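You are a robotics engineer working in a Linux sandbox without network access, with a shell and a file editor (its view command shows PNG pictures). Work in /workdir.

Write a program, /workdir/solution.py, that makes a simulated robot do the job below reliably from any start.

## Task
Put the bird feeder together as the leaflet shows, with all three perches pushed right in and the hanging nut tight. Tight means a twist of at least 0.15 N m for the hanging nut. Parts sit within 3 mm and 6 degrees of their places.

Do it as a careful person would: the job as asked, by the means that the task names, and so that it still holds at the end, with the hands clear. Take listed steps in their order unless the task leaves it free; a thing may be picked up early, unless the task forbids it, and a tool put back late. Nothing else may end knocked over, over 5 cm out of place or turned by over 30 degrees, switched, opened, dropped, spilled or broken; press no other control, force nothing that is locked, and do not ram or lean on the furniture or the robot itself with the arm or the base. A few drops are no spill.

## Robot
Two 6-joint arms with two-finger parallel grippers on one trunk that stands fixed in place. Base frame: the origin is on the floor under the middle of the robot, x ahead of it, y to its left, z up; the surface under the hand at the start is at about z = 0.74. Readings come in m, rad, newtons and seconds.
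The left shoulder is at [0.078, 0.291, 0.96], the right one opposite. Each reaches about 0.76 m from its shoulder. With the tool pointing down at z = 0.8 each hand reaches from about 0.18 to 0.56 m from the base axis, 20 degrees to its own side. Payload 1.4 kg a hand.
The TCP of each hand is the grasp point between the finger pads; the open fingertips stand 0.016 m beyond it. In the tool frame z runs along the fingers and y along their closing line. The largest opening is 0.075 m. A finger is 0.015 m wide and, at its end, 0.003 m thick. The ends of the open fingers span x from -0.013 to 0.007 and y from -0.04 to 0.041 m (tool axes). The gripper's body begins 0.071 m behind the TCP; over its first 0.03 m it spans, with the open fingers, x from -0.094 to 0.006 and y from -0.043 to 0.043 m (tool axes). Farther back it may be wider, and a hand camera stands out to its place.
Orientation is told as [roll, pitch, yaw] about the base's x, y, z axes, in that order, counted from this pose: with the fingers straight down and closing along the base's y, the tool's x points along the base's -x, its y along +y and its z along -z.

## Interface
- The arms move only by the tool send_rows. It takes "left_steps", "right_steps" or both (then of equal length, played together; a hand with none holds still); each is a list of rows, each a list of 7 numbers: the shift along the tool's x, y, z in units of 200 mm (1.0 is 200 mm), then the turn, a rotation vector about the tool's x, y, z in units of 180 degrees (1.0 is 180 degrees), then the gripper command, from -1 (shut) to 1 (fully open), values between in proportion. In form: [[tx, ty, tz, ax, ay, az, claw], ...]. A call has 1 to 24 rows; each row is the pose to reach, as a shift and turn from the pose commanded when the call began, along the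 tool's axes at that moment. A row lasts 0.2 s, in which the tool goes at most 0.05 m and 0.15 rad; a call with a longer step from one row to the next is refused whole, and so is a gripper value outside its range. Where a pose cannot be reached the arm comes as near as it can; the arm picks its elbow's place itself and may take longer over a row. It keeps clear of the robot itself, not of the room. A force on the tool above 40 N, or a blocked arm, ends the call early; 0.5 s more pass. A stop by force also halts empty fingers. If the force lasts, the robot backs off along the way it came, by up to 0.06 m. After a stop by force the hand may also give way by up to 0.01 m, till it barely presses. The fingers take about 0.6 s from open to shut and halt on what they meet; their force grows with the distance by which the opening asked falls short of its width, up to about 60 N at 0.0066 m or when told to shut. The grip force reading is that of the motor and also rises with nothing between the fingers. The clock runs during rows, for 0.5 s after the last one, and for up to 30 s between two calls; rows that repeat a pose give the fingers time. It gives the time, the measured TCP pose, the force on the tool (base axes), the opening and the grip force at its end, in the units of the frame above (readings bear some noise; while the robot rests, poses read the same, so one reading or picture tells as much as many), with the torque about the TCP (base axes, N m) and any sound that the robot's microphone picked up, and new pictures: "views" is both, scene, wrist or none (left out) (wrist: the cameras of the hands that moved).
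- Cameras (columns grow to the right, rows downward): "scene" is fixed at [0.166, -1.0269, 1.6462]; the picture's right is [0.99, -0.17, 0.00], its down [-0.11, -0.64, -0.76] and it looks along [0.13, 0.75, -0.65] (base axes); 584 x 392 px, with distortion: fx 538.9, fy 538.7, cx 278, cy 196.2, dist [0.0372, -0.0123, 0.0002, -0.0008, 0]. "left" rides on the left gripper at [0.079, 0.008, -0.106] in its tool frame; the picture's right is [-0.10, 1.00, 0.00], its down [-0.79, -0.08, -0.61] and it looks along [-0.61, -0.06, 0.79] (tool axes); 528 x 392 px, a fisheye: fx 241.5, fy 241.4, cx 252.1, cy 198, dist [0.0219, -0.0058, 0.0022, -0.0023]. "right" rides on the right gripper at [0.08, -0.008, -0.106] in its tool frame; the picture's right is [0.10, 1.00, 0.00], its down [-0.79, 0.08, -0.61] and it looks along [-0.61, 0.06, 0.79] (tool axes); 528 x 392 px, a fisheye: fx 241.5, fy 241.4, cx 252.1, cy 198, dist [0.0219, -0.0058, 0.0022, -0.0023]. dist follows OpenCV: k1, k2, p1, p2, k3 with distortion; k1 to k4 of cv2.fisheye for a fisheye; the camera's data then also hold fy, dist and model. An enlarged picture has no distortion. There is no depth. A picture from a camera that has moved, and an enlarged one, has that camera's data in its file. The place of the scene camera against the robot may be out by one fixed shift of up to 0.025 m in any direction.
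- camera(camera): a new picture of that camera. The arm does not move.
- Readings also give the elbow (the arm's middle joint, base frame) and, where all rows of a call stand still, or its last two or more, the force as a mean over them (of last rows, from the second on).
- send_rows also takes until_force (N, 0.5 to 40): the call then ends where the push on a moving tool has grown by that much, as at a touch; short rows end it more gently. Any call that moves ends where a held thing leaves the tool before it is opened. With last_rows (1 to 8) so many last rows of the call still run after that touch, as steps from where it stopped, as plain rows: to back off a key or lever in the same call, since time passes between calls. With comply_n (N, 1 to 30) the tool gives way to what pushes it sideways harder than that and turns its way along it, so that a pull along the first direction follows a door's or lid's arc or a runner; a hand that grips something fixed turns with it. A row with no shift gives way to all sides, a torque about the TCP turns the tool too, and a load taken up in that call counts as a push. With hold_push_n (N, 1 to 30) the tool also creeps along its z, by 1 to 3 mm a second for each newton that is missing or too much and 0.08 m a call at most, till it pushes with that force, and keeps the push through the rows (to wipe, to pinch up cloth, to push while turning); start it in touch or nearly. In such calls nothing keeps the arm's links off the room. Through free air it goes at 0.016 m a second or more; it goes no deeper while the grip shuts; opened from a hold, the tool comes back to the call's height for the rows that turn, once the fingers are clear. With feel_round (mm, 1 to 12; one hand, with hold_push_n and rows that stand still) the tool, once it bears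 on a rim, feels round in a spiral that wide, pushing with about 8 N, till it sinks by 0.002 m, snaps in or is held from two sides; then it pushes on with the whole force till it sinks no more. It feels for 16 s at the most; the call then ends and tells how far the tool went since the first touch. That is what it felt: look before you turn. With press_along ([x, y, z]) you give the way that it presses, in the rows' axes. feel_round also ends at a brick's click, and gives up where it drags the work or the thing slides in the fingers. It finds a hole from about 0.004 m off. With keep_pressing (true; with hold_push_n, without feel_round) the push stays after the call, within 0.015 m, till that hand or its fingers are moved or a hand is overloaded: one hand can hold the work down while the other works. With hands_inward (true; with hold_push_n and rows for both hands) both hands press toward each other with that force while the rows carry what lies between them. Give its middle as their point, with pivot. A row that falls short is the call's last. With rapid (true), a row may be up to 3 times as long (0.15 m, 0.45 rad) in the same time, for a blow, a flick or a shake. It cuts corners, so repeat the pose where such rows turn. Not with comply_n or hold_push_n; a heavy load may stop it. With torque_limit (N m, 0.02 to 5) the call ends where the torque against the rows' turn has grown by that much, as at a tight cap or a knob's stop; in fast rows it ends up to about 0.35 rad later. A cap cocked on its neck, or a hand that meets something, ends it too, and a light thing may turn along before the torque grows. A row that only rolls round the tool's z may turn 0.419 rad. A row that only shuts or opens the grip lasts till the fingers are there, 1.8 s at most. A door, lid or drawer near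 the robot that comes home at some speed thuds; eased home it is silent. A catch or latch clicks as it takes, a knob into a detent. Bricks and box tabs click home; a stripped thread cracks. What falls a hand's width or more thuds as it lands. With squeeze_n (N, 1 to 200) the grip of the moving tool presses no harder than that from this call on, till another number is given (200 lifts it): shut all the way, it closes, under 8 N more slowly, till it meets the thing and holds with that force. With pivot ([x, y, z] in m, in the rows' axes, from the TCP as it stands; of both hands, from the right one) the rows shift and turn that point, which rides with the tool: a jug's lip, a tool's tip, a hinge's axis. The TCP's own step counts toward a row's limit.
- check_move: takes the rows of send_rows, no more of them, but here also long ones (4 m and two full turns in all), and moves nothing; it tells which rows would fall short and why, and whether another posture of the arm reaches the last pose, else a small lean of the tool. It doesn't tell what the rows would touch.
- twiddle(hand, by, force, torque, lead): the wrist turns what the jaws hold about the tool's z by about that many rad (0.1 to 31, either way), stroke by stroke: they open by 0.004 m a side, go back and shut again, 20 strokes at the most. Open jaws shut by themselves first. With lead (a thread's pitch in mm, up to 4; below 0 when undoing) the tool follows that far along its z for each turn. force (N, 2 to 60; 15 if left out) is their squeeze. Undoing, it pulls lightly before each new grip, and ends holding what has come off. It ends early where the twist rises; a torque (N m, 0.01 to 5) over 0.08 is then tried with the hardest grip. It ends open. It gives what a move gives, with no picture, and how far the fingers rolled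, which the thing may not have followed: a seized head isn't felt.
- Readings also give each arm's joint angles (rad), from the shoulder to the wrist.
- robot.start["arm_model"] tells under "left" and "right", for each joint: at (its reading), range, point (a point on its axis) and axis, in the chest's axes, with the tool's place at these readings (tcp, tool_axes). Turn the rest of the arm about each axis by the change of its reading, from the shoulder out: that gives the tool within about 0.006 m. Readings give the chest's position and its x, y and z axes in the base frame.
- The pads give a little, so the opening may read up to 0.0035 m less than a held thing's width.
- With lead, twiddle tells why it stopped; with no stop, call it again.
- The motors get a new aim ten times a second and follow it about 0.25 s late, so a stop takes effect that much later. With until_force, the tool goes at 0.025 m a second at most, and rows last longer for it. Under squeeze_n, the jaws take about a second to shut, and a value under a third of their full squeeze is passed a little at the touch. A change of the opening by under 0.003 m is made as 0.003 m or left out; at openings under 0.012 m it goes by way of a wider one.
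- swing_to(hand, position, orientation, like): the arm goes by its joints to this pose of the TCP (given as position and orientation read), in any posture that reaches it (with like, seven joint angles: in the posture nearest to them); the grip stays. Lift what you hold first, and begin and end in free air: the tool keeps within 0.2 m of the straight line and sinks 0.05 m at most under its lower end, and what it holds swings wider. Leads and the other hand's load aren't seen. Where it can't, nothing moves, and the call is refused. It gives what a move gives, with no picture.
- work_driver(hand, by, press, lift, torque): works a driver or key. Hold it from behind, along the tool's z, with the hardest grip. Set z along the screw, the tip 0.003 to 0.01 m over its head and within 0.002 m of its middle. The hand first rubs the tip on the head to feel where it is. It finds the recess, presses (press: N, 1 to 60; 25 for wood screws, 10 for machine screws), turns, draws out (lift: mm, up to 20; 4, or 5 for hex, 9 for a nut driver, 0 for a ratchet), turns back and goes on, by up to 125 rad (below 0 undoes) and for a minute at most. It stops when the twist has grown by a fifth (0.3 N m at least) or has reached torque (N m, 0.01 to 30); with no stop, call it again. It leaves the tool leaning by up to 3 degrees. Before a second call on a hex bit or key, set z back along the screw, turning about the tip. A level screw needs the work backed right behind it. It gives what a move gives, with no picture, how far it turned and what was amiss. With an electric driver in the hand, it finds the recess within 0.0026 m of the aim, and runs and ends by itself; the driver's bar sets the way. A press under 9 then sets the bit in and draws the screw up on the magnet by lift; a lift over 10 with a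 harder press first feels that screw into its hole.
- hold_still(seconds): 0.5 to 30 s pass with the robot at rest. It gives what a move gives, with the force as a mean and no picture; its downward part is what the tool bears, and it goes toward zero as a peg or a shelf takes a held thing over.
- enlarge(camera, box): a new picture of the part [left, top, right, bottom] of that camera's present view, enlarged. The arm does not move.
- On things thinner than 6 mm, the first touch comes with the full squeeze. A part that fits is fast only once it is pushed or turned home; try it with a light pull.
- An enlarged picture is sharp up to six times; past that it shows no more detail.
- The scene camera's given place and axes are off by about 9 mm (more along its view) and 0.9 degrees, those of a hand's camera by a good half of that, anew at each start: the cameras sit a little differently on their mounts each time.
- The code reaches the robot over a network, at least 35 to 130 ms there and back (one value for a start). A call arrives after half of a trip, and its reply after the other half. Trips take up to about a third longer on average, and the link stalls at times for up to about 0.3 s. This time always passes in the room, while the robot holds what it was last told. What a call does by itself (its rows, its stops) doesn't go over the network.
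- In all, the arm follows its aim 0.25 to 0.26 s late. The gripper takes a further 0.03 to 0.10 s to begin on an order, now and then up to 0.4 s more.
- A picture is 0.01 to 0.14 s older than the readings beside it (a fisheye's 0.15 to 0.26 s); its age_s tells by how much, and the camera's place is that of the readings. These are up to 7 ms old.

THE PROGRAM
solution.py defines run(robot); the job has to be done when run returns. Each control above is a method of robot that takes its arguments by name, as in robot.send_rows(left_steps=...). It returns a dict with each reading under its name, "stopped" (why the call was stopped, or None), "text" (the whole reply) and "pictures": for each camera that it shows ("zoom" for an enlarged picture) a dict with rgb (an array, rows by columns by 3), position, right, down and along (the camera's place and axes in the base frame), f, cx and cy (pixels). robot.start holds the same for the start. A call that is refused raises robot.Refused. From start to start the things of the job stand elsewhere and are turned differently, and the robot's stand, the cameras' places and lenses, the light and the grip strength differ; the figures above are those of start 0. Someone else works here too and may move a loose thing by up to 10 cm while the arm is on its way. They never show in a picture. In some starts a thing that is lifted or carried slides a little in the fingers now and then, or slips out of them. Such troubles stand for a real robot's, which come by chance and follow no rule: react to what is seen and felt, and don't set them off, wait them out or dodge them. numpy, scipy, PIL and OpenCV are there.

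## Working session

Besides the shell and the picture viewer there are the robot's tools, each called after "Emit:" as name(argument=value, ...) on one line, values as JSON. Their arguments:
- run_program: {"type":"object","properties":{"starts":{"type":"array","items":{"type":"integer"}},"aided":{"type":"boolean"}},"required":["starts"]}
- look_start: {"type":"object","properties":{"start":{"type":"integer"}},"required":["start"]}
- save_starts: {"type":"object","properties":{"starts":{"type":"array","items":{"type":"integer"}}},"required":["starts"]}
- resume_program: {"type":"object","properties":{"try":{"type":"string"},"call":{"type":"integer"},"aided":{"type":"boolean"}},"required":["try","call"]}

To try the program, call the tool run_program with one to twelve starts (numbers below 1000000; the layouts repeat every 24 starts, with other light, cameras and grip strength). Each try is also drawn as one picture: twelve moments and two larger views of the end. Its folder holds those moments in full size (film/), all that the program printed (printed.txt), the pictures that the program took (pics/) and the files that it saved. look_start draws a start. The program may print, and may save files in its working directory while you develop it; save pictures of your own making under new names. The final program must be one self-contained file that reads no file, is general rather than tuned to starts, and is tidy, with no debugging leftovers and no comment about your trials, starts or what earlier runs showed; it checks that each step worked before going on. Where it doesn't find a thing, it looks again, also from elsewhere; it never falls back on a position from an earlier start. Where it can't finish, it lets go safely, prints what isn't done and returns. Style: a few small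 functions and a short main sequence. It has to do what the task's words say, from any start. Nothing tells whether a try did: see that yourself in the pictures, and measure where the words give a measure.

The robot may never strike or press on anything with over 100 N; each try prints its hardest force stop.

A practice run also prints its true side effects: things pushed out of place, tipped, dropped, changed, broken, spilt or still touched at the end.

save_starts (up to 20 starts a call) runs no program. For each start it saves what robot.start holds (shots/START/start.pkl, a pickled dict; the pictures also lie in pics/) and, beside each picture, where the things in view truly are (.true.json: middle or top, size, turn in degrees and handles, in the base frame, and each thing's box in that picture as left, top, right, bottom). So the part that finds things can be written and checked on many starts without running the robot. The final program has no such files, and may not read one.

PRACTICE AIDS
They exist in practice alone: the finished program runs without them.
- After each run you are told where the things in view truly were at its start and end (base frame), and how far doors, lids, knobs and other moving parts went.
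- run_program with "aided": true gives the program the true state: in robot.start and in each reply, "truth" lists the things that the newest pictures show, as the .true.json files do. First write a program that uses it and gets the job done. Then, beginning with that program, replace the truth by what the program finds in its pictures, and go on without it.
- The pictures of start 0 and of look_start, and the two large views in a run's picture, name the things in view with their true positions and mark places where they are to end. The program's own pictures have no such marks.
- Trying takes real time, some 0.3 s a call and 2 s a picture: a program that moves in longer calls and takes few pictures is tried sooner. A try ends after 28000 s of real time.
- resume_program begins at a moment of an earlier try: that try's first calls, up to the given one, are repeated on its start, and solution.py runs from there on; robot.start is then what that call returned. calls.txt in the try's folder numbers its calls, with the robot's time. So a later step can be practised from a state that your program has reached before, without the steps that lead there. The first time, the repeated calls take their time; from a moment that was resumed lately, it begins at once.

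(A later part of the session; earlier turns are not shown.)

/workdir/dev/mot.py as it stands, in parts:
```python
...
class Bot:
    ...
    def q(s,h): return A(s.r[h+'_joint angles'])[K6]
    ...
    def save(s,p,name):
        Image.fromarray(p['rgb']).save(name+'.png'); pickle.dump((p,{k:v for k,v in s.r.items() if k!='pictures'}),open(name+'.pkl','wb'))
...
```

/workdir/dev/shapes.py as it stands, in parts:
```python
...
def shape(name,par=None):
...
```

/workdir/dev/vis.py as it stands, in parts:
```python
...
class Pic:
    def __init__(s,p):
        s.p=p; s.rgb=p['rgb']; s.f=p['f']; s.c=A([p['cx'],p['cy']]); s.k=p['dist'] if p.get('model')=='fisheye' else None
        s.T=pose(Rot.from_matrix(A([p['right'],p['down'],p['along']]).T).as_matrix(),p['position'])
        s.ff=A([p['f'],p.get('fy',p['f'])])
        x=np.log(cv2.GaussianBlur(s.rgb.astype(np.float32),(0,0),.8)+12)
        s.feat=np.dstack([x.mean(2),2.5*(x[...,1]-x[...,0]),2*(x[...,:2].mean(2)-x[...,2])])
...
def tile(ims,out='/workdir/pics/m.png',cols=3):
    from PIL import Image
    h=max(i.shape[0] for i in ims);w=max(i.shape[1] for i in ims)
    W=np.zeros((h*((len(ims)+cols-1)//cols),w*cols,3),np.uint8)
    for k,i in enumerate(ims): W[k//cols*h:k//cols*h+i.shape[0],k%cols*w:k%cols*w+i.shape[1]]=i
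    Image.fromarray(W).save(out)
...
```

```bash
mkdir -p /workdir/src && cd /workdir/src && cat > a_geometry.py <<'E'
"""Puts the bird feeder together with two arms, guided by the cameras on the hands.

One Kalman filter holds the errors of both arms and cameras and the poses of all parts. It is fed by
fitting drawings of the parts to the edges in enlarged pictures. Grips and paths are planned on it.

Lengths are in metres, but in the drawings in millimetres. A pose is a 4x4 matrix, and most helpers
take stacks of poses too. A twist is a shift and a rotation vector, about the pose's own origin.
"""
import cv2
import numpy as np
from numpy import array, pi
from numpy.linalg import inv, solve
from scipy.sparse.csgraph import dijkstra
from scipy.spatial import ConvexHull
from scipy.spatial.transform import Rotation

MM, DEG = 1e-3, pi / 180
X, Y, Z = np.eye(3)
SAME = np.eye(4)
BOARD = 0.749                                  # height of the board's top: the table plus its thickness
FINGERS_DOWN = np.diag([-1.0, 1, -1, 1])
OPEN = 0.075


class Trouble(Exception):
    """A step did not work out."""


# ---------------------------------------------------------------- geometry

def norm(v):
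    return np.linalg.norm(v, axis=-1)


def unit(v):
    return v / (norm(v)[..., None] + 1e-12)


def wrap(angle, period=2 * pi):
    return (angle + period / 2) % period - period / 2


def rot(v):
    return Rotation.from_rotvec(np.reshape(v, (-1, 3))).as_matrix().reshape(np.shape(v) + (3,))


def frame(at=(0, 0, 0), turn=(0, 0, 0)):
    at, turn = np.broadcast_arrays(array(at, float), array(turn, float))
    pose = np.tile(SAME, at.shape[:-1] + (1, 1))
    pose[..., :3, :3], pose[..., :3, 3] = rot(np.array(turn)), at
    return pose


def shift(axis, length):
    return frame(at=np.multiply.outer(length, axis))


def spin(axis, angle):
    return frame(turn=np.multiply.outer(angle, axis))


def chain(*stacks):
    """Every product of one pose from each stack."""
    result = SAME[None]
    for stack in stacks:
        result = (result[:, None] @ np.reshape(stack, (1, -1, 4, 4))).reshape(-1, 4, 4)
    return result


def apply(pose, points):
    return points @ np.swapaxes(pose[..., :3, :3], -1, -2) + (pose[:3, 3] if pose.ndim == 2 else pose[..., None, :3, 3])


def nudge(pose, twist):
    return frame(pose[:3, 3] + twist[..., :3], twist[..., 3:]) @ frame(-pose[:3, 3]) @ pose


def twist_between(start, end):
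    turn = Rotation.from_matrix(end[..., :3, :3] @ np.swapaxes(start[..., :3, :3], -1, -2)).as_rotvec()
    return np.concatenate([end[..., :3, 3] - start[..., :3, 3], turn], -1)


def lever(offset):
    """Turns a twist about one point into the same twist about a point at this offset."""
    matrix = np.eye(6)
    matrix[:3, 3:] = np.cross(offset, np.eye(3))
    return matrix


def both(pose):
    """The pose's rotation, for both halves of a twist."""
    return np.kron(np.eye(2), pose[:3, :3])


def spread(*sigmas):
    """Covariance of a twist from six deviations in millimetres and degrees."""
    return np.diag((array(sigmas) * np.repeat([MM, DEG], 3)) ** 2)


def angles(count):
    return np.arange(count) * 2 * pi / count


def along(first, last, count):
    return first + (last - first) * (np.arange(count)[:, None] + 0.5) / max(count, 1)


# ---------------------------------------------------------------- drawings

class Lathe:
    """A solid of revolution from its (radius, height) outline, drawn counter-clockwise."""

    def __init__(self, outline, pose=SAME):
        self.pose, self.back = pose, inv(pose)
        self.a = array(outline, float) * MM
        self.b = np.roll(self.a, -1, 0)
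        self.normal = unit(self.b - self.a)[:, ::-1] * [1, -1]
        self.real = self.a[:, 0] + self.b[:, 0] > 0

    def edges(self, eye, step):
        """Points on rims and silhouettes, their tangents and outward directions, and which are sharp."""
        eye = apply(self.back, eye)
        bearing, found = np.arctan2(eye[1], eye[0]), []
        for a, b, n, before, real in zip(self.a, self.b, self.normal, np.roll(self.normal, 1, 0), self.real):
            if a[0] > 0:
                t = bearing + angles(int(np.clip(2 * pi * a[0] / step, 12, 120)))
                out, bisector = np.c_[np.cos(t), np.sin(t), 0 * t], unit(n + before)
                found.append((out * a[0] + Z * a[1], np.cross(Z, out), out * bisector[0] + Z * bisector[1],
                              np.full(len(t), n @ before < 0.9)))
            cosine = (a[0] - n[1] * (eye[2] - a[1]) / n[0]) / (norm(eye[:2]) + 1e-9) if abs(n[0]) > 1e-3 else 2
            if real and abs(cosine) < 1:
                p = along(a, b, int(norm(b - a) / step + 0.6))
                for t in bearing + np.arccos(cosine) * array([1, -1]):
                    out, one = array([np.cos(t), np.sin(t), 0]), np.ones((len(p), 1))
                    found.append((p[:, :1] * out + p[:, 1:] * Z, one * (Z * n[0] - out * n[1]),
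                                  one * (out * n[0] + Z * n[1]), np.ones(len(p), bool)))
        points, tangents, outward, sharp = map(np.concatenate, zip(*found))
        return apply(self.pose, points), tangents @ self.back[:3, :3], outward @ self.back[:3, :3], sharp

    def hit(self, eye, rays):
        """How far along each ray the solid is first met, in ray lengths."""
        p, d = apply(self.back, eye), rays @ self.pose[:3, :3]
        a, b, n = self.a[self.real], self.b[self.real], self.normal[self.real]
        nr, nz = n.T
        k, m = (a * n).sum(1) - nz * p[2], nz * d[:, 2:]
        dd, pd, pp = (d[:, :2] ** 2).sum(1)[:, None], (d[:, :2] @ p[:2])[:, None], p[:2] @ p[:2]
        with np.errstate(all="ignore"):
            root = nr * np.sqrt(k * k * dd + 2 * k * m * pd + m * m * pp - nr * nr * (pp * dd - pd * pd))
            t = (np.stack([root, -root]) - nr * nr * pd - k * m) / (nr * nr * dd - m * m)
            r, z = np.sqrt(pp + 2 * t * pd + t * t * dd) - a[:, 0], p[2] + t * d[:, 2:] - a[:, 1]
            within = (z * nr >= r * nz) & (z * nr - r * nz <= norm(b - a)) & (abs(r * nr + z * nz) < 1e-6)
            return np.where(within & (t > 0), t, np.inf).min((0, 2))


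class Hull:
    """A convex solid from its corners."""

    def __init__(self, corners, pose=SAME):
        corners = apply(pose, array(corners, float) * MM)
        hull = ConvexHull(corners)
        self.planes, normal = hull.equations, hull.equations[:, :3]
        self.lines = [(*corners[np.delete(face, k)], unit(normal[i] + normal[j]), normal[i] @ normal[j] < 0.85)
                      for i, face in enumerate(hull.simplices) for k, j in enumerate(hull.neighbors[i])
                      if j > i and normal[i] @ normal[j] < 0.9999]

    def edges(self, eye, step):
        found = []
        for a, b, outward, sharp in self.lines:
            p = along(a, b, int(norm(b - a) / step + 0.6))
            one = np.ones((len(p), 1))
            found.append((p, one * unit(b - a), one * outward, np.full(len(p), sharp)))
        return tuple(map(np.concatenate, zip(*found)))

    def hit(self, eye, rays):
        slope = rays @ self.planes[:, :3].T
        with np.errstate(all="ignore"):
            t = -(self.planes[:, :3] @ eye + self.planes[:, 3]) / slope
        near, far = np.where(slope < 0, t, -np.inf).max(1), np.where(slope > 0, t, np.inf).min(1)
        return np.where((near < far) & (near > 0), near, np.inf)


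def box(xs, ys, zs):
    return [(x, y, z) for x in xs for y in ys for z in zs]


def first_hit(solids, pose, eye, rays):
    eye, rays = apply(inv(pose), eye), rays @ pose[:3, :3]
    return np.min([solid.hit(eye, rays) for solid in solids], 0)


class Kind:
    """What is known of a part: drawing, cylinders round it, colour, pose at rest, turn after which it repeats."""

    def __init__(self, name, solids, bulk, colour, rest=SAME, period=0.0, clear=False):
        self.name, self.solids, self.colour = name, solids, array(colour)
        self.rest, self.period, self.clear = rest, period, clear
        self.bulk = [(c[3] if len(c) > 3 else SAME, *(array(c[:3]) * MM)) for c in bulk]
        self.skin = np.concatenate([cylinder_points(*cylinder) for cylinder in self.bulk])
        self.middle = (self.skin.min(0) + self.skin.max(0)) / 2 * Z
        self.radius = norm(self.skin - self.middle).max()


def cylinder_points(pose, radius, low, high):
    t = angles(int(radius / 0.003) + 4)
    heights = np.linspace(low, high, int((high - low) / 0.02) + 2)
    return apply(pose, array([(radius * np.cos(a), radius * np.sin(a), z) for a in t for z in heights]))


THIRDS = spin(Z, angles(3))
LYING = spin(Y, pi / 2)
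FLOOR, ROD_TOP = 12 * MM, 181 * MM
SOCKETS = THIRDS @ shift(Z, 27 * MM) @ LYING

DISH = Kind("dish",
            [Lathe([(0, 0), (65.5, 0), (68.4, 22.4), (72.8, 22.4), (72.8, 22.5), (68.4, 22.5), (62.7, 12), (0, 12)]),
             Lathe([(0, 12), (3, 12), (3, 179.8), (1.8, 181), (0, 181)])]
            + [Hull(box((31, 43.7), (s * 3.6, s * 8.5), (12, 17.5)) + box((31, 43.7), (s * 5.5,), (19.1,)), third)
               for third in THIRDS for s in (1, -1)],
            [(73, 0, 22.5), (3, 22, 181)], (1.12, 0.1), period=2 * pi / 3)
CONE = Kind("cone", [Lathe([(3.5, 0), (18, 0), (18, 12), (6, 27), (3.5, 27)])],
            [(18, 0, 14), (11, 14, 27)], (-0.53, 2.27))
COLLAR = Kind("collar",
              [Lathe([(20, 0), (26.5, 0), (26.5, 48), (23.8, 48), (23.8, 57), (22.5, 59), (20, 59)])]
              + [Lathe([(0, 24), (7, 24), (7, 45), (5, 45), (4.1, 44), (4.1, 26.5), (0, 26.5)], s) for s in SOCKETS]
              + [Hull(box((25, 41), (-2, 2), (0, 21)), third) for third in THIRDS],
              [(26.5, 0, 59)] + [(7, 26, 45, s) for s in SOCKETS], (1.36, 0.06), period=2 * pi / 3)
PERCH = Kind("perch", [Lathe([(0, 0), (3, 0), (4, 1), (4, 18), (6, 18), (6, 72), (4, 74), (0, 74)])],
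             [(6, 0, 74)], (-0.45, 0.69), shift(Z, 14 * MM) @ LYING @ shift(Z, -37 * MM), 2 * pi)
TUBE = Kind("tube", [Lathe([(24.5, 0), (27.5, 0), (27.5, 85), (24.5, 85)])], [(27.5, 0, 85)], (0.19, -0.04),
            clear=True)
ROOF = Kind("roof", [Lathe([(3.5, 0), (55, 0), (55, 1.5), (26, 16), (11.5, 21), (11.5, 33), (3.5, 33)])],
            [(55, 0, 6), (42, 6, 13), (28, 13, 20), (12, 20, 33)], (-1.37, 1.41))
NUT = Kind("nut",
           [Lathe([(3, 0), (10, 0), (11, 1), (11, 10), (10, 11), (7.5, 11), (7.5, 14), (3, 16)]),
            Lathe(np.c_[10.5 + 2.5 * np.cos(angles(16)), 2.5 * np.sin(angles(16))], shift(Z, 29 * MM) @ LYING)],
           [(11, 0, 14), (13, -2.5, 2.5, shift(Z, 29 * MM) @ LYING)], (-0.55, 1.34),
           shift(Z, 9 * MM) @ spin(Y, 110 * DEG) @ shift(Z, -21 * MM), 2 * pi)

# The hand, drawn a little too large for what it hides, and as spheres (x, y, z, radius) for what it may touch.
FINGER = [Hull(box((-10, 9), (-1, 4), (18,)) + box((-44, 9), (-1, 17), (-32,))),
          Hull(box((-44, 9), (0, 17), (-32,)) + box((-96, 9), (0, 31), (-58, -72)))]
FINGERS = {1: FINGER, -1: [Hull(box((-10, 9), (1, -4), (18,)) + box((-44, 9), (1, -17), (-32,))),
                           Hull(box((-44, 9), (0, -17), (-32,)) + box((-96, 9), (0, -31), (-58, -72)))]}
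PALM = [Hull(box((-96, 9), (-46, 46), (-68, -100))), Hull(box((-78, -10), (-34, 34), (-100, -210))),
        Hull(box((62, 106), (-24, 24), (-112, -134)))]
FINGER_BALLS = array([(-4, 2, 13, 3), (4, 2, 13, 3), (-7, 2, 3, 4), (3, 2, 3, 4), (-14, 4, -9, 6), (1, 4, -9, 6),
                      (-23, 6, -22, 9), (-2, 6, -22, 9), (-37, 10, -38, 12), (-5, 10, -38, 12), (-82, 14, -62, 13),
                      (-57, 14, -56, 15), (-32, 14, -56, 15), (-8, 14, -58, 15)]) * MM
PALM_BALLS = array([(x, y, -87, 18) for x in (-77, -44, -11) for y in (-27, 0, 27)]
                   + [(-44, 0, -125, 33), (-44, 0, -166, 42), (0, 0, -128, 8), (20, 0, -125, 8), (40, 0, -122, 8),
                      (58, 0, -119, 8), (85, 0, -114, 25)]) * MM
E
cat > b_belief.py <<'E'


# ---------------------------------------------------------------- what is believed

class Body:
    """Something with a pose, kept in its parent's frame, and with six errors in the filter."""
    size = 6

    def __init__(self, belief, parent=None, local=SAME):
        self.belief, self.parent, self.local = belief, parent, local
        self.errors = belief.add(self)

    @property
    def pose(self):
        return self.local if self.parent is None else self.parent.pose @ self.local

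    def jacobian(self):
        """The twist of this body for each error in the filter."""
        result = np.zeros((6, len(self.belief.cov)))
        result[:, self.errors] = np.eye(6)
        if self.parent is None:
            return result
        offset = self.pose[:3, 3] - self.parent.pose[:3, 3]
        return both(self.parent.pose) @ result + lever(offset) @ self.parent.jacobian()

    def seen_from(self, other):
        return self.jacobian() - lever(self.pose[:3, 3] - other.pose[:3, 3]) @ other.jacobian()

    def correct(self, change):
        self.local = nudge(self.local, change)

    def place(self, parent, local, doubt):
        """Forgets what was known, and takes this pose with this covariance."""
        self.parent, self.local = parent, local
        self.belief.cov[self.errors] = self.belief.cov[:, self.errors] = 0
        self.loosen(doubt)

    def loosen(self, doubt):
        self.belief.cov[self.errors, self.errors] += doubt

    def attach(self, parent):
        """Lets the body ride on another from now on, from where it is."""
        change = np.eye(len(self.belief.cov))
        change[self.errors] = both(parent.pose).T @ self.seen_from(parent)
        self.belief.cov = change @ self.belief.cov @ change.T
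        self.parent, self.local = parent, inv(parent.pose) @ self.pose


class Belief:
    """An extended Kalman filter over the errors of all bodies."""

    def __init__(self):
        self.bodies, self.cov = [], np.zeros((0, 0))

    def add(self, body):
        self.bodies.append(body)
        self.cov = np.pad(self.cov, (0, body.size))
        return slice(len(self.cov) - body.size, len(self.cov))

    def update(self, jacobian, doubt, twist, information):
        """Takes in a twist that was fitted under the prior `doubt`, with the information that the fit added."""
        cross = self.cov @ jacobian.T
        change = cross @ solve(doubt, twist)
        self.cov = self.cov - cross @ solve(np.eye(6) + information @ doubt, information) @ cross.T
        self.cov = (self.cov + self.cov.T) / 2 + np.diag((0.05 * change) ** 2)
        for body in self.bodies:
            body.correct(change[body.errors])


class Part(Body):
    def __init__(self, belief, kind):
        super().__init__(belief)
        self.kind, self.known = kind, False

    @property
    def middle(self):
        return apply(self.pose, self.kind.middle)

    def rest(self, x, y, yaw, off):
        """Takes the part to rest on the board about here."""
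        lean = 0.05 if self.kind.rest is SAME else 3
        height = {PERCH: 4, NUT: 1}.get(self.kind, 0.1)
        self.place(None, frame((x, y, BOARD), Z * yaw) @ self.kind.rest,
                   spread(off, off, height, lean, lean, 10 if self.kind.period else 0.1))
        self.known = True

    def rest_again(self, off):
        """Takes the part to rest on the board below where it was last believed."""
        upright = self.pose @ inv(self.kind.rest)
        self.rest(*upright[:2, 3], np.arctan2(upright[1, 0], upright[0, 0]), off)

    def rides_on(self, body):
        return self is body or self.parent is body or isinstance(self.parent, Part) and self.parent.rides_on(body)


def turned(axis, start, end):
    return np.arctan2(np.cross(start, end) @ axis, (start * end).sum(-1) - (start @ axis) * (end @ axis))


class Linkage:
    """The six joints of an arm as the robot itself reckons them."""

    def __init__(self, start, side):
        model, real = start["arm_model"][side], [0, 1, 3, 4, 5, 6]
        chest, origin = array(start["chest axes"]), array(start["chest position"])
        self.zero, self.limits = array(model["at"])[real], array(model["range"])[real]
        self.points, self.axes = array(model["point"])[real] @ chest + origin, unit(array(model["axis"])[real] @ chest)
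        self.tool = frame(array(model["tcp"]) @ chest + origin,
                          Rotation.from_matrix((array(model["tool_axes"]) @ chest).T).as_rotvec())
        to_wrist = np.linalg.lstsq(np.c_[self.axes[4], -self.axes[5]], self.points[5] - self.points[4], rcond=None)[0]
        self.wrist = self.points[4] + to_wrist[0] * self.axes[4]
        self.ahead = np.cross(self.axes[1], Z)

    def links(self, joints):
        """How far each link has moved from where it was at the zero readings."""
        moves = frame(self.points, self.axes * (joints - self.zero)[..., None]) @ frame(-self.points)
        for k in range(1, 6):
            moves[..., k, :, :] = moves[..., k - 1, :, :] @ moves[..., k, :, :]
        return moves

    def forward(self, joints):
        return self.links(joints)[..., 5, :, :] @ self.tool

    def inverse(self, pose):
        """The joint angles, elbow up, for a pose of the tool; not a number where it is too far."""
        move, across = pose @ inv(self.tool), self.axes[1]
        wrist = move[..., :3, :3] @ self.wrist + move[..., :3, 3]
        swing = turned(Z, self.ahead, wrist - self.points[0])
        rest = rot(np.multiply.outer(-swing, Z)) @ move[..., :3, :3]
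        pointing = rest @ self.axes[5]
        pitch = turned(across, np.cross(across, self.axes[5]), np.cross(across, pointing))
        rest = rot(np.multiply.outer(-pitch, across)) @ rest
        bend = turned(self.axes[4], self.axes[5], rest @ self.axes[5])
        rest = rot(np.multiply.outer(-bend, self.axes[4])) @ rest
        roll = turned(self.axes[5], across, rest @ across)
        shoulder, elbow, knuckle, hand = (complex((p - self.points[0]) @ self.ahead, p[2])
                                          for p in (*self.points[1:4], self.wrist))
        goal = norm((wrist - self.points[0])[..., :2]) + 1j * wrist[..., 2] - (hand - knuckle) * np.exp(-1j * pitch)
        a, b, c = abs(elbow - shoulder), abs(knuckle - elbow), abs(goal - shoulder)
        with np.errstate(invalid="ignore"):
            upper = (goal - shoulder) / c * a * np.exp(1j * np.arccos((a * a + c * c - b * b) / (2 * a * c)))
            lift = -np.angle(upper / (elbow - shoulder))
            fold = -np.angle((goal - shoulder - upper) / (knuckle - elbow)) - lift
            joints = self.zero + np.stack([swing * self.axes[0, 2], lift, fold, pitch - lift - fold, bend, roll], -1)
            return self.limits.mean(1) + wrap(joints - self.limits.mean(1))

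    def screws(self, joints, point):
        """The twist at this point of the tool for a turn of each joint."""
        moves = self.links(joints)
        axes = (moves[..., :3, :3] @ self.axes[..., None])[..., 0]
        through = (moves[..., :3, :3] @ self.points[..., None])[..., 0] + moves[..., :3, 3]
        point = moves[..., 5, :3, :3] @ apply(self.tool, point) + moves[..., 5, :3, 3]
        return np.concatenate([np.cross(axes, point[..., None, :] - through), axes], -1)


class Hand(Body):
    """Where a hand truly is. Its errors: shift of the base, joint offsets, sag, and play that changes with moves."""
    size = 21
    OFFSETS, SAG, PLAY = slice(3, 9), slice(9, 15), slice(15, 21)
    PLAY_SIZE = array([0.08, 0.08, 0.08, 0.15, 0.15, 0.2]) * DEG
    WEIGHT_AT = array([-0.044, 0, -0.11])

    def __init__(self, belief, start, side):
        super().__init__(belief)
        self.side, self.linkage = side, Linkage(start, side)
        self.joints, self.gap = self.linkage.zero, OPEN
        self.values = np.zeros(self.size)
        self.values[self.SAG] = array([0, 0, 0, 3.5, 4, 0]) * DEG
        self.loosen(np.diag(np.r_[0.01, 0.008, 0.008, array([0.7, 0.7, 0.7, 3.5, 1.2, 3, 0, 2, 2, 2, 2, 1]) * DEG,
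                                  self.PLAY_SIZE] ** 2))
        self.camera = Body(belief)
        self.lens = Picture(start["pictures"][side])
        self.mount = inv(tool_pose(start, side)) @ self.lens.read_pose
        self.camera.place(self, self.mount, spread(3, 3, 3, 0.5, 0.5, 0.5))

    def load(self, joints):
        return -self.linkage.screws(joints, self.WEIGHT_AT)[..., 2]

    def bias(self, joints):
        return self.values[self.OFFSETS] + self.values[self.PLAY] + self.values[self.SAG] * self.load(joints)

    def pose_at(self, joints):
        return frame(self.values[:3]) @ self.linkage.forward(joints + self.bias(joints))

    def joints_for(self, pose):
        """The readings at which the hand truly is at this pose."""
        true = self.linkage.inverse(frame(-self.values[:3]) @ pose)
        return true - self.bias(np.nan_to_num(true) - self.values[self.OFFSETS])

    @property
    def pose(self):
        return self.local

    def jacobian(self):
        screws = self.linkage.screws(self.joints + self.bias(self.joints), np.zeros(3)).T
        result = np.zeros((6, len(self.belief.cov)))
        result[:, self.errors] = np.c_[np.eye(6)[:, :3], screws, screws * self.load(self.joints), screws]
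        return result

    def correct(self, change):
        self.values = self.values + change
        self.local = self.pose_at(self.joints)

    def read(self, pose):
        """Takes a new reading of the tool's pose; the play is forgotten as far as the arm has moved."""
        joints = self.linkage.inverse(pose)
        if np.isfinite(joints).all():
            play = np.arange(len(self.belief.cov))[self.errors][self.PLAY]
            kept = np.exp(-abs(joints - self.joints).max() / 0.3)
            self.belief.cov[play] *= kept
            self.belief.cov[:, play] *= kept
            self.belief.cov[play, play] += (1 - kept ** 2) * self.PLAY_SIZE ** 2
            self.values[self.PLAY] *= kept
            self.joints = joints
        self.local = self.pose_at(self.joints)

    def solids(self):
        return [(FINGERS[s], self.pose @ shift(Y, s * self.gap / 2)) for s in (1, -1)] + [(PALM, self.pose)]


def tool_pose(readings, side):
    turn = Rotation.from_euler("xyz", readings[side + "_orientation"]).as_rotvec()
    return frame(readings[side + "_position"], turn) @ FINGERS_DOWN
E
cat > c_vision.py <<'E'


# ---------------------------------------------------------------- seeing

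class Picture:
    """A picture as log brightness and two log colour ratios, with its lens."""

    def __init__(self, data):
        self.rgb, self.bend = data["rgb"], data["dist"] if data.get("model") == "fisheye" else None
        self.focal, self.centre = array([data["f"], data.get("fy", data["f"])]), array([data["cx"], data["cy"]]) - 0.5
        self.size = array(self.rgb.shape[1::-1])
        axes = Rotation.from_matrix(array([data["right"], data["down"], data["along"]]).T)
        self.read_pose = frame(data["position"], axes.as_rotvec())
        r, g, b = cv2.split(np.log(cv2.GaussianBlur(self.rgb.astype(np.float32), (0, 0), 0.8) + 12))
        self.features = np.dstack([(r + g + b) / 3, 2.5 * (g - r), r + g - 2 * b])

    def pixels(self, points):
        """Where points in the camera's frame show."""
        if self.bend is None:
            return points[..., :2] / np.maximum(points[..., 2:], 1e-4) * self.focal + self.centre
        angle = np.arctan2(norm(points[..., :2]), points[..., 2])[..., None]
        return unit(points[..., :2]) * angle * np.polyval([*self.bend[::-1], 1], angle ** 2) * self.focal + self.centre

    def shows(self, pixels):
        return ((pixels > 3) & (pixels < self.size - 4)).all(-1)

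    def sample(self, pixels):
        return cv2.remap(self.features, pixels.astype(np.float32), None, cv2.INTER_LINEAR,
                         borderMode=cv2.BORDER_REPLICATE)


class Edges:
    """The edges of a part that a picture should show, in the part's frame. Poses are in the camera's frame."""

    def __init__(self, picture, kind, pose, blockers, spacing):
        eye = inv(pose)[:3, 3]
        step = max(norm(eye - kind.middle) / picture.focal[0] * spacing, 0.6 * MM)
        points, tangents, outward, sharp = map(np.concatenate, zip(*[s.edges(eye, step) for s in kind.solids]))
        open_view = kind.clear | (first_hit(kind.solids, SAME, eye, points + outward * 0.12 * MM - eye) > 0.9995)
        points, tangents, sharp = points[open_view], tangents[open_view], sharp[open_view]
        sideways = unit(np.cross(points - eye, tangents))
        free = [np.isinf(first_hit(kind.solids, SAME, eye, points + s * sideways * 0.35 * MM - eye)) for s in (1, -1)]
        side = free[0].astype(int) - free[1]
        keep = (sharp | (side != 0)) & (norm(np.cross(unit(points - eye), tangents)) > 0.15)
        rays, whole = apply(pose, points), max(keep.sum(), 1)
        keep &= picture.shows(picture.pixels(rays))
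        for solids, at in blockers:
            keep &= first_hit(solids, at, np.zeros(3), rays) > 1
        self.picture, self.share = picture, keep.sum() / whole
        self.points, self.outline = points[keep], side[keep] != 0
        self.tangents = tangents[keep] * np.where(side[keep] < 0, -1, 1)[:, None]

    def project(self, pose):
        """The edges' pixels, and their normals in the picture, outward on the outline."""
        pixels = self.picture.pixels(apply(pose, self.points))
        ahead = unit(self.picture.pixels(apply(pose, self.points + self.tangents * 1e-4)) - pixels)
        return pixels, ahead[:, ::-1] * [-1, 1]

    def match(self, pose, reach, colour):
        """The likeliest step in the picture across each edge: its pixel, the normal, and a weight."""
        pixels, normals = self.project(pose)
        fine = 2 if reach < 8 else 1
        offsets = np.arange(-(reach + 2) * fine, (reach + 2) * fine + 1) / fine
        line = pixels[:, None] + normals[:, None] * offsets[:, None]
        profile = sum(self.picture.sample(line + normals[:, None, ::-1] * [k, -k]) for k in (-1.5, 0, 1.5)) / 3
        slope, offsets = (profile[:, 2 * fine:] - profile[:, :-2 * fine]) / 2, offsets[fine + 1:-fine - 1]
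        fading = -slope[..., 1:] @ unit(colour)
        tinted = np.hypot(slope[..., 0] / 2, np.where(fading > 0, fading, fading / 2)) * np.where(fading > 0, 1, 0.6)
        strength = np.where(self.outline[:, None], tinted, norm(slope))
        before, here, after = strength[:, :-2], strength[:, 1:-1], strength[:, 2:]
        score = ((here > before) & (here >= after)) * here / (here + 0.06) * np.exp(-(offsets / reach) ** 2)
        best = np.arange(len(pixels)), score.argmax(1)
        before, here, after = before[best], here[best], after[best]
        found = offsets[best[1]] + np.clip((after - before) / (4 * here - 2 * (before + after) + 1e-9), -1, 1) / fine
        return pixels + normals * found[:, None], normals, (score[best] > 0) * here ** 2 / (here ** 2 + 0.02 ** 2)


def pixel_rates(picture, pose, points):
    """How the pixels of a part's points move with each twist of the part."""
    points = apply(pose, points)
    rates = np.stack([picture.pixels(points + axis * 1e-6) - picture.pixels(points) for axis in (X, Y, Z)], -1) / 1e-6
    return np.concatenate([rates, np.cross((points - pose[:3, 3])[:, None], rates)], -1)


def slope_maps(picture, colour, scale):
    """Per pixel of the shrunk picture: the direction of any edge, and the way in which the part's colour fades."""
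    small = cv2.resize(picture.features, None, fx=scale, fy=scale, interpolation=cv2.INTER_AREA)
    gx, gy = (cv2.Sobel(small, -1, *d, scale=1 / 8) for d in ((1, 0), (0, 1)))
    floor = 0.01 + 0.03 * norm(colour)
    power = (gx ** 2 + gy ** 2).sum(-1) + floor ** 2
    cx, cy = gx[..., 1:] @ unit(colour), gy[..., 1:] @ unit(colour)
    fade = np.sqrt(cx ** 2 + cy ** 2 + (2 * floor) ** 2)
    maps = [(gx ** 2 - gy ** 2).sum(-1) / power, 2 * (gx * gy).sum(-1) / power, -cx / fade, -cy / fade]
    return cv2.GaussianBlur(np.dstack(maps).astype(np.float32), (0, 0), 0.8)


def scan(picture, kind, poses, doubt, blockers):
    """Slides the edges of each pose over the picture; gives the best pose, shifted there, and its size in pixels."""
    middle = kind.middle[None]
    rates = pixel_rates(picture, poses[0], middle)[0]
    size = kind.radius * np.linalg.norm(rates[:, :3], 2)
    scale, scatter = min(1, 45 / size), rates @ doubt @ rates.T
    reach = int(min(3.5 * np.sqrt(scatter.trace()) * scale + 3, 70))
    maps = np.pad(slope_maps(picture, kind.colour, scale), ((reach, reach + 1), (reach, reach + 1), (0, 0)))
    moves = np.dstack(np.meshgrid(*[np.arange(-reach, reach + 1) / scale] * 2))
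    unlikely = 0.004 * (moves @ inv(scatter + np.eye(2) / scale ** 2) * moves).sum(-1)
    best = (-np.inf, poses[0])
    for pose in poses:
        edges = Edges(picture, kind, pose, blockers, 3 / scale)
        pixels, normals = edges.project(pose)
        nx, ny = normals.T
        weights = np.c_[nx * nx - ny * ny, 2 * nx * ny, normals * edges.outline[:, None]].astype(np.float32)
        score = sum(maps[v:v + 2 * reach + 1, u:u + 2 * reach + 1] @ w
                    for (u, v), w in zip(((pixels + 0.5) * scale).astype(int), weights))
        score = score / (len(pixels) + edges.outline.sum() + 10) - unlikely
        if score.max() > best[0]:
            move = moves.reshape(-1, 2)[score.argmax()]
            best = (score.max(), nudge(pose, doubt @ rates.T @ solve(scatter + np.eye(2) / scale ** 2, move)))
    return best[1], size


def fit(picture, kind, pose, prior, doubt, blockers, size):
    """Pulls a pose onto the picture's edges; gives it, the information gained, and the share of edges that agree."""
    trust = inv(doubt)
    for reach in np.geomspace(max(size / 12, 4), 2, 5).round():
        edges = Edges(picture, kind, pose, blockers, 6)
        if len(edges.points) < 15 or edges.share < 0.12:
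            return pose, 0 * trust, 0.0
        found, normals, weights = edges.match(pose, reach, kind.colour)
        for width in np.maximum(reach * array([0.5, 0.25, 0.2, 0.2]), 0.5):
            misses = ((picture.pixels(apply(pose, edges.points)) - found) * normals).sum(1)
            rates = (pixel_rates(picture, pose, edges.points) * normals[..., None]).sum(1)
            pull = rates.T * 0.1 * weights * np.where(edges.outline | (reach < 7), 1, 0.3) / (width ** 2 + misses ** 2)
            pose = nudge(pose, -solve(pull @ rates + trust, pull @ misses + trust @ twist_between(prior, pose)))
    return pose, pull @ rates, np.average((abs(misses) < 1.2) * weights, weights=0.3 + edges.outline)


GRID = np.dstack(np.meshgrid(np.arange(0.16, 0.78, 0.0025), np.arange(-0.6, 0.6, 0.0025), indexing="ij"))


def from_above(picture, hand, camera, height):
    """The colour at each place of the grid at this height, the board's grey taken off; 9 where it doesn't show."""
    points = apply(inv(camera), np.dstack([GRID, np.full(GRID.shape[:2], BOARD + height)]))
    pixels = picture.pixels(points)
    hidden = [first_hit(solids, inv(hand.camera.pose) @ at, np.zeros(3), points[::3, ::3].reshape(-1, 3)) < 1
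              for solids, at in hand.solids()]
    hidden = np.any(hidden, 0).reshape(points[::3, ::3].shape[:2]).astype(np.uint8)
    shown = picture.shows(pixels) & (unit(points)[..., 2] > 0.5) & (cv2.resize(hidden, GRID.shape[1::-1]) == 0)
    colour = picture.sample(pixels)[..., 1:]
    greyish = shown & (norm(colour) < 0.35)
    return np.where(shown[..., None], colour - np.median(colour[greyish], 0) if greyish.any() else 9, 9)


def colour_spots(colour, kind):
    """For each place of the grid, how much it looks like this part with grey board round it."""
    strength = norm(kind.colour)
    share = colour @ kind.colour / strength ** 2
    astray = colour @ (kind.colour[::-1] * [1, -1]) / strength / (0.04 + 0.08 * strength)
    alike = np.exp(-(np.log(np.maximum(share, 1e-3)) / 0.5) ** 2 / 2 - astray ** 2 / 2).astype(np.float32)
    grey = (norm(colour) < min(0.25, 0.6 * strength)).astype(np.float32)
    inner = min(kind.bulk[0][1], 0.045) / 0.0025
    outer = (kind.bulk[0][1] if kind is DISH else kind.radius) / 0.0025 + 3
    distance = np.hypot(*np.mgrid[-40:41, -40:41])
    ring = ((distance > outer) & (distance < outer + 4)).astype(np.float32)
    length = 2.5 if kind is PERCH else 1
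    body = cv2.GaussianBlur(alike, (0, 0), 0.6 * inner * length)
    return body * length ** 0.7 * cv2.filter2D(grey, -1, ring / ring.sum()) ** (1 if kind is DISH else 2)
E
cat > /workdir/build.py <<'E'
import sys,glob
src=''.join(open(f).read() for f in sorted(glob.glob('/workdir/src/[a-y]_*.py')))
open('/workdir/dev/feeder.py','w').write(src)
if 'final' in sys.argv: open('/workdir/solution.py','w').write(src)
E
cd /workdir; python3 build.py; cat > /tmp/t.py <<'E'
import sys; sys.path.insert(0,'/workdir/dev')
from feeder import *
import pickle,json,collections,time
np.set_printoptions(precision=3,suppress=True,linewidth=200)
st=pickle.load(open('shots/0/start.pkl','rb')); B=Belief(); h=Hand(B,st,'left'); L=h.linkage
rng=np.random.default_rng(0); q=rng.uniform(L.limits[:,0],L.limits[:,1],(2000,6)); q[:,0]*=.5;q[:,1]=abs(q[:,1])*.6; q[:,2]*=.6
t=time.time(); T=L.forward(q); q2=L.inverse(T); print(time.time()-t, np.nanpercentile(abs(q2-q).max(1),[10,50,70,90]), np.nanpercentile(abs(L.forward(np.nan_to_num(q2))-T).max((1,2)),[50,90,99]))
K=dict(dish=DISH,cone=CONE,collar=COLLAR,perch=PERCH,tube=TUBE,roof=ROOF,nut=NUT)
res=collections.defaultdict(list)
for n in range(24):
    st=pickle.load(open(f'shots/{n}/start.pkl','rb')); B=Belief()
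    for side in ('left','right'):
        h=Hand(B,st,side); h.read(tool_pose(st,side)); pic=h.lens
        th=json.load(open(f'shots/{n}/pics/000_{side}.true.json'))['things']
        for k,kind in K.items():
            col=from_above(pic,h,h.camera.pose,0.012 if k=='dish' else apply(kind.rest,kind.middle)[2]); s=colour_spots(col,kind)
            tr=array([t['centre'][:2] for t in th if t['name'].endswith(k)])
            d=norm(GRID[:,:,None]-tr)
            res[k].append((min(s[d[...,i]<.035].max() for i in range(len(tr))),s[d.min(-1)>.06].max(),n))
for k,v in res.items():
    v=array(v); best=v[:,0].reshape(-1,2).max(1); print(k,'true best of two',np.sort(best)[[0,1,2,5,12,23]],'false',np.sort(v[:,1])[[24,40,45,46,47]],best.argmin())
E
python3 /tmp/t.py
```

```text
0.014692068099975586 [0.    0.    0.    0.094] [0. 0. 0.]
dish true best of two [0.361 0.415 0.424 0.517 0.644 0.793] false [0.395 0.484 0.507 0.562 0.677] 18
cone true best of two [0.189 0.19  0.241 0.372 0.694 0.793] false [0.161 0.274 0.354 0.399 0.452] 11
collar true best of two [0.122 0.209 0.21  0.245 0.432 0.726] false [0.234 0.365 0.471 0.497 0.557] 3
perch true best of two [0.003 0.034 0.582 0.819 0.876 1.289] false [0.647 0.889 1.102 1.211 1.435] 13
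tube true best of two [0.016 0.026 0.059 0.166 0.357 0.678] false [0.168 0.351 0.463 0.522 0.597] 13
roof true best of two [0.023 0.031 0.111 0.161 0.43  0.67 ] false [0.198 0.346 0.397 0.475 0.482] 7
nut true best of two [0.003 0.109 0.135 0.286 0.475 0.792] false [0.249 0.347 0.519 0.547 0.604] 12
```

```bash
cd /workdir; cat > /tmp/t2.py <<'E'
import sys; sys.path.insert(0,'/workdir/dev')
from feeder import *
import pickle,json
from PIL import Image
ims=[]
for n,side in ((13,'left'),(13,'right'),(7,'right'),(12,'right'),(3,'left'),(11,'left')):
    st=pickle.load(open(f'shots/{n}/start.pkl','rb')); B=Belief()
    h=Hand(B,st,side); h.read(tool_pose(st,side)); pic=h.lens
    pts=apply(inv(h.camera.pose),np.dstack([GRID,np.full(GRID.shape[:2],BOARD+.012)]))
    im=cv2.remap(pic.rgb,pic.pixels(pts).astype(np.float32),None,1); col=from_above(pic,h,h.camera.pose,.012)
    im[col[...,0]==9]=im[col[...,0]==9]//2+[100,0,100]
    for t in json.load(open(f'shots/{n}/pics/000_{side}.true.json'))['things']:
        c=t['centre']; cv2.circle(im,(int((c[1]+.6)/.0025),int((c[0]-.16)/.0025)),2,(255,0,0),-1)
    ims.append(im)
Image.fromarray(np.vstack([np.hstack(ims[:3]),np.hstack(ims[3:])])).save('pics/m.png')
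E
python3 /tmp/t2.py
```

```text
(no output)
```

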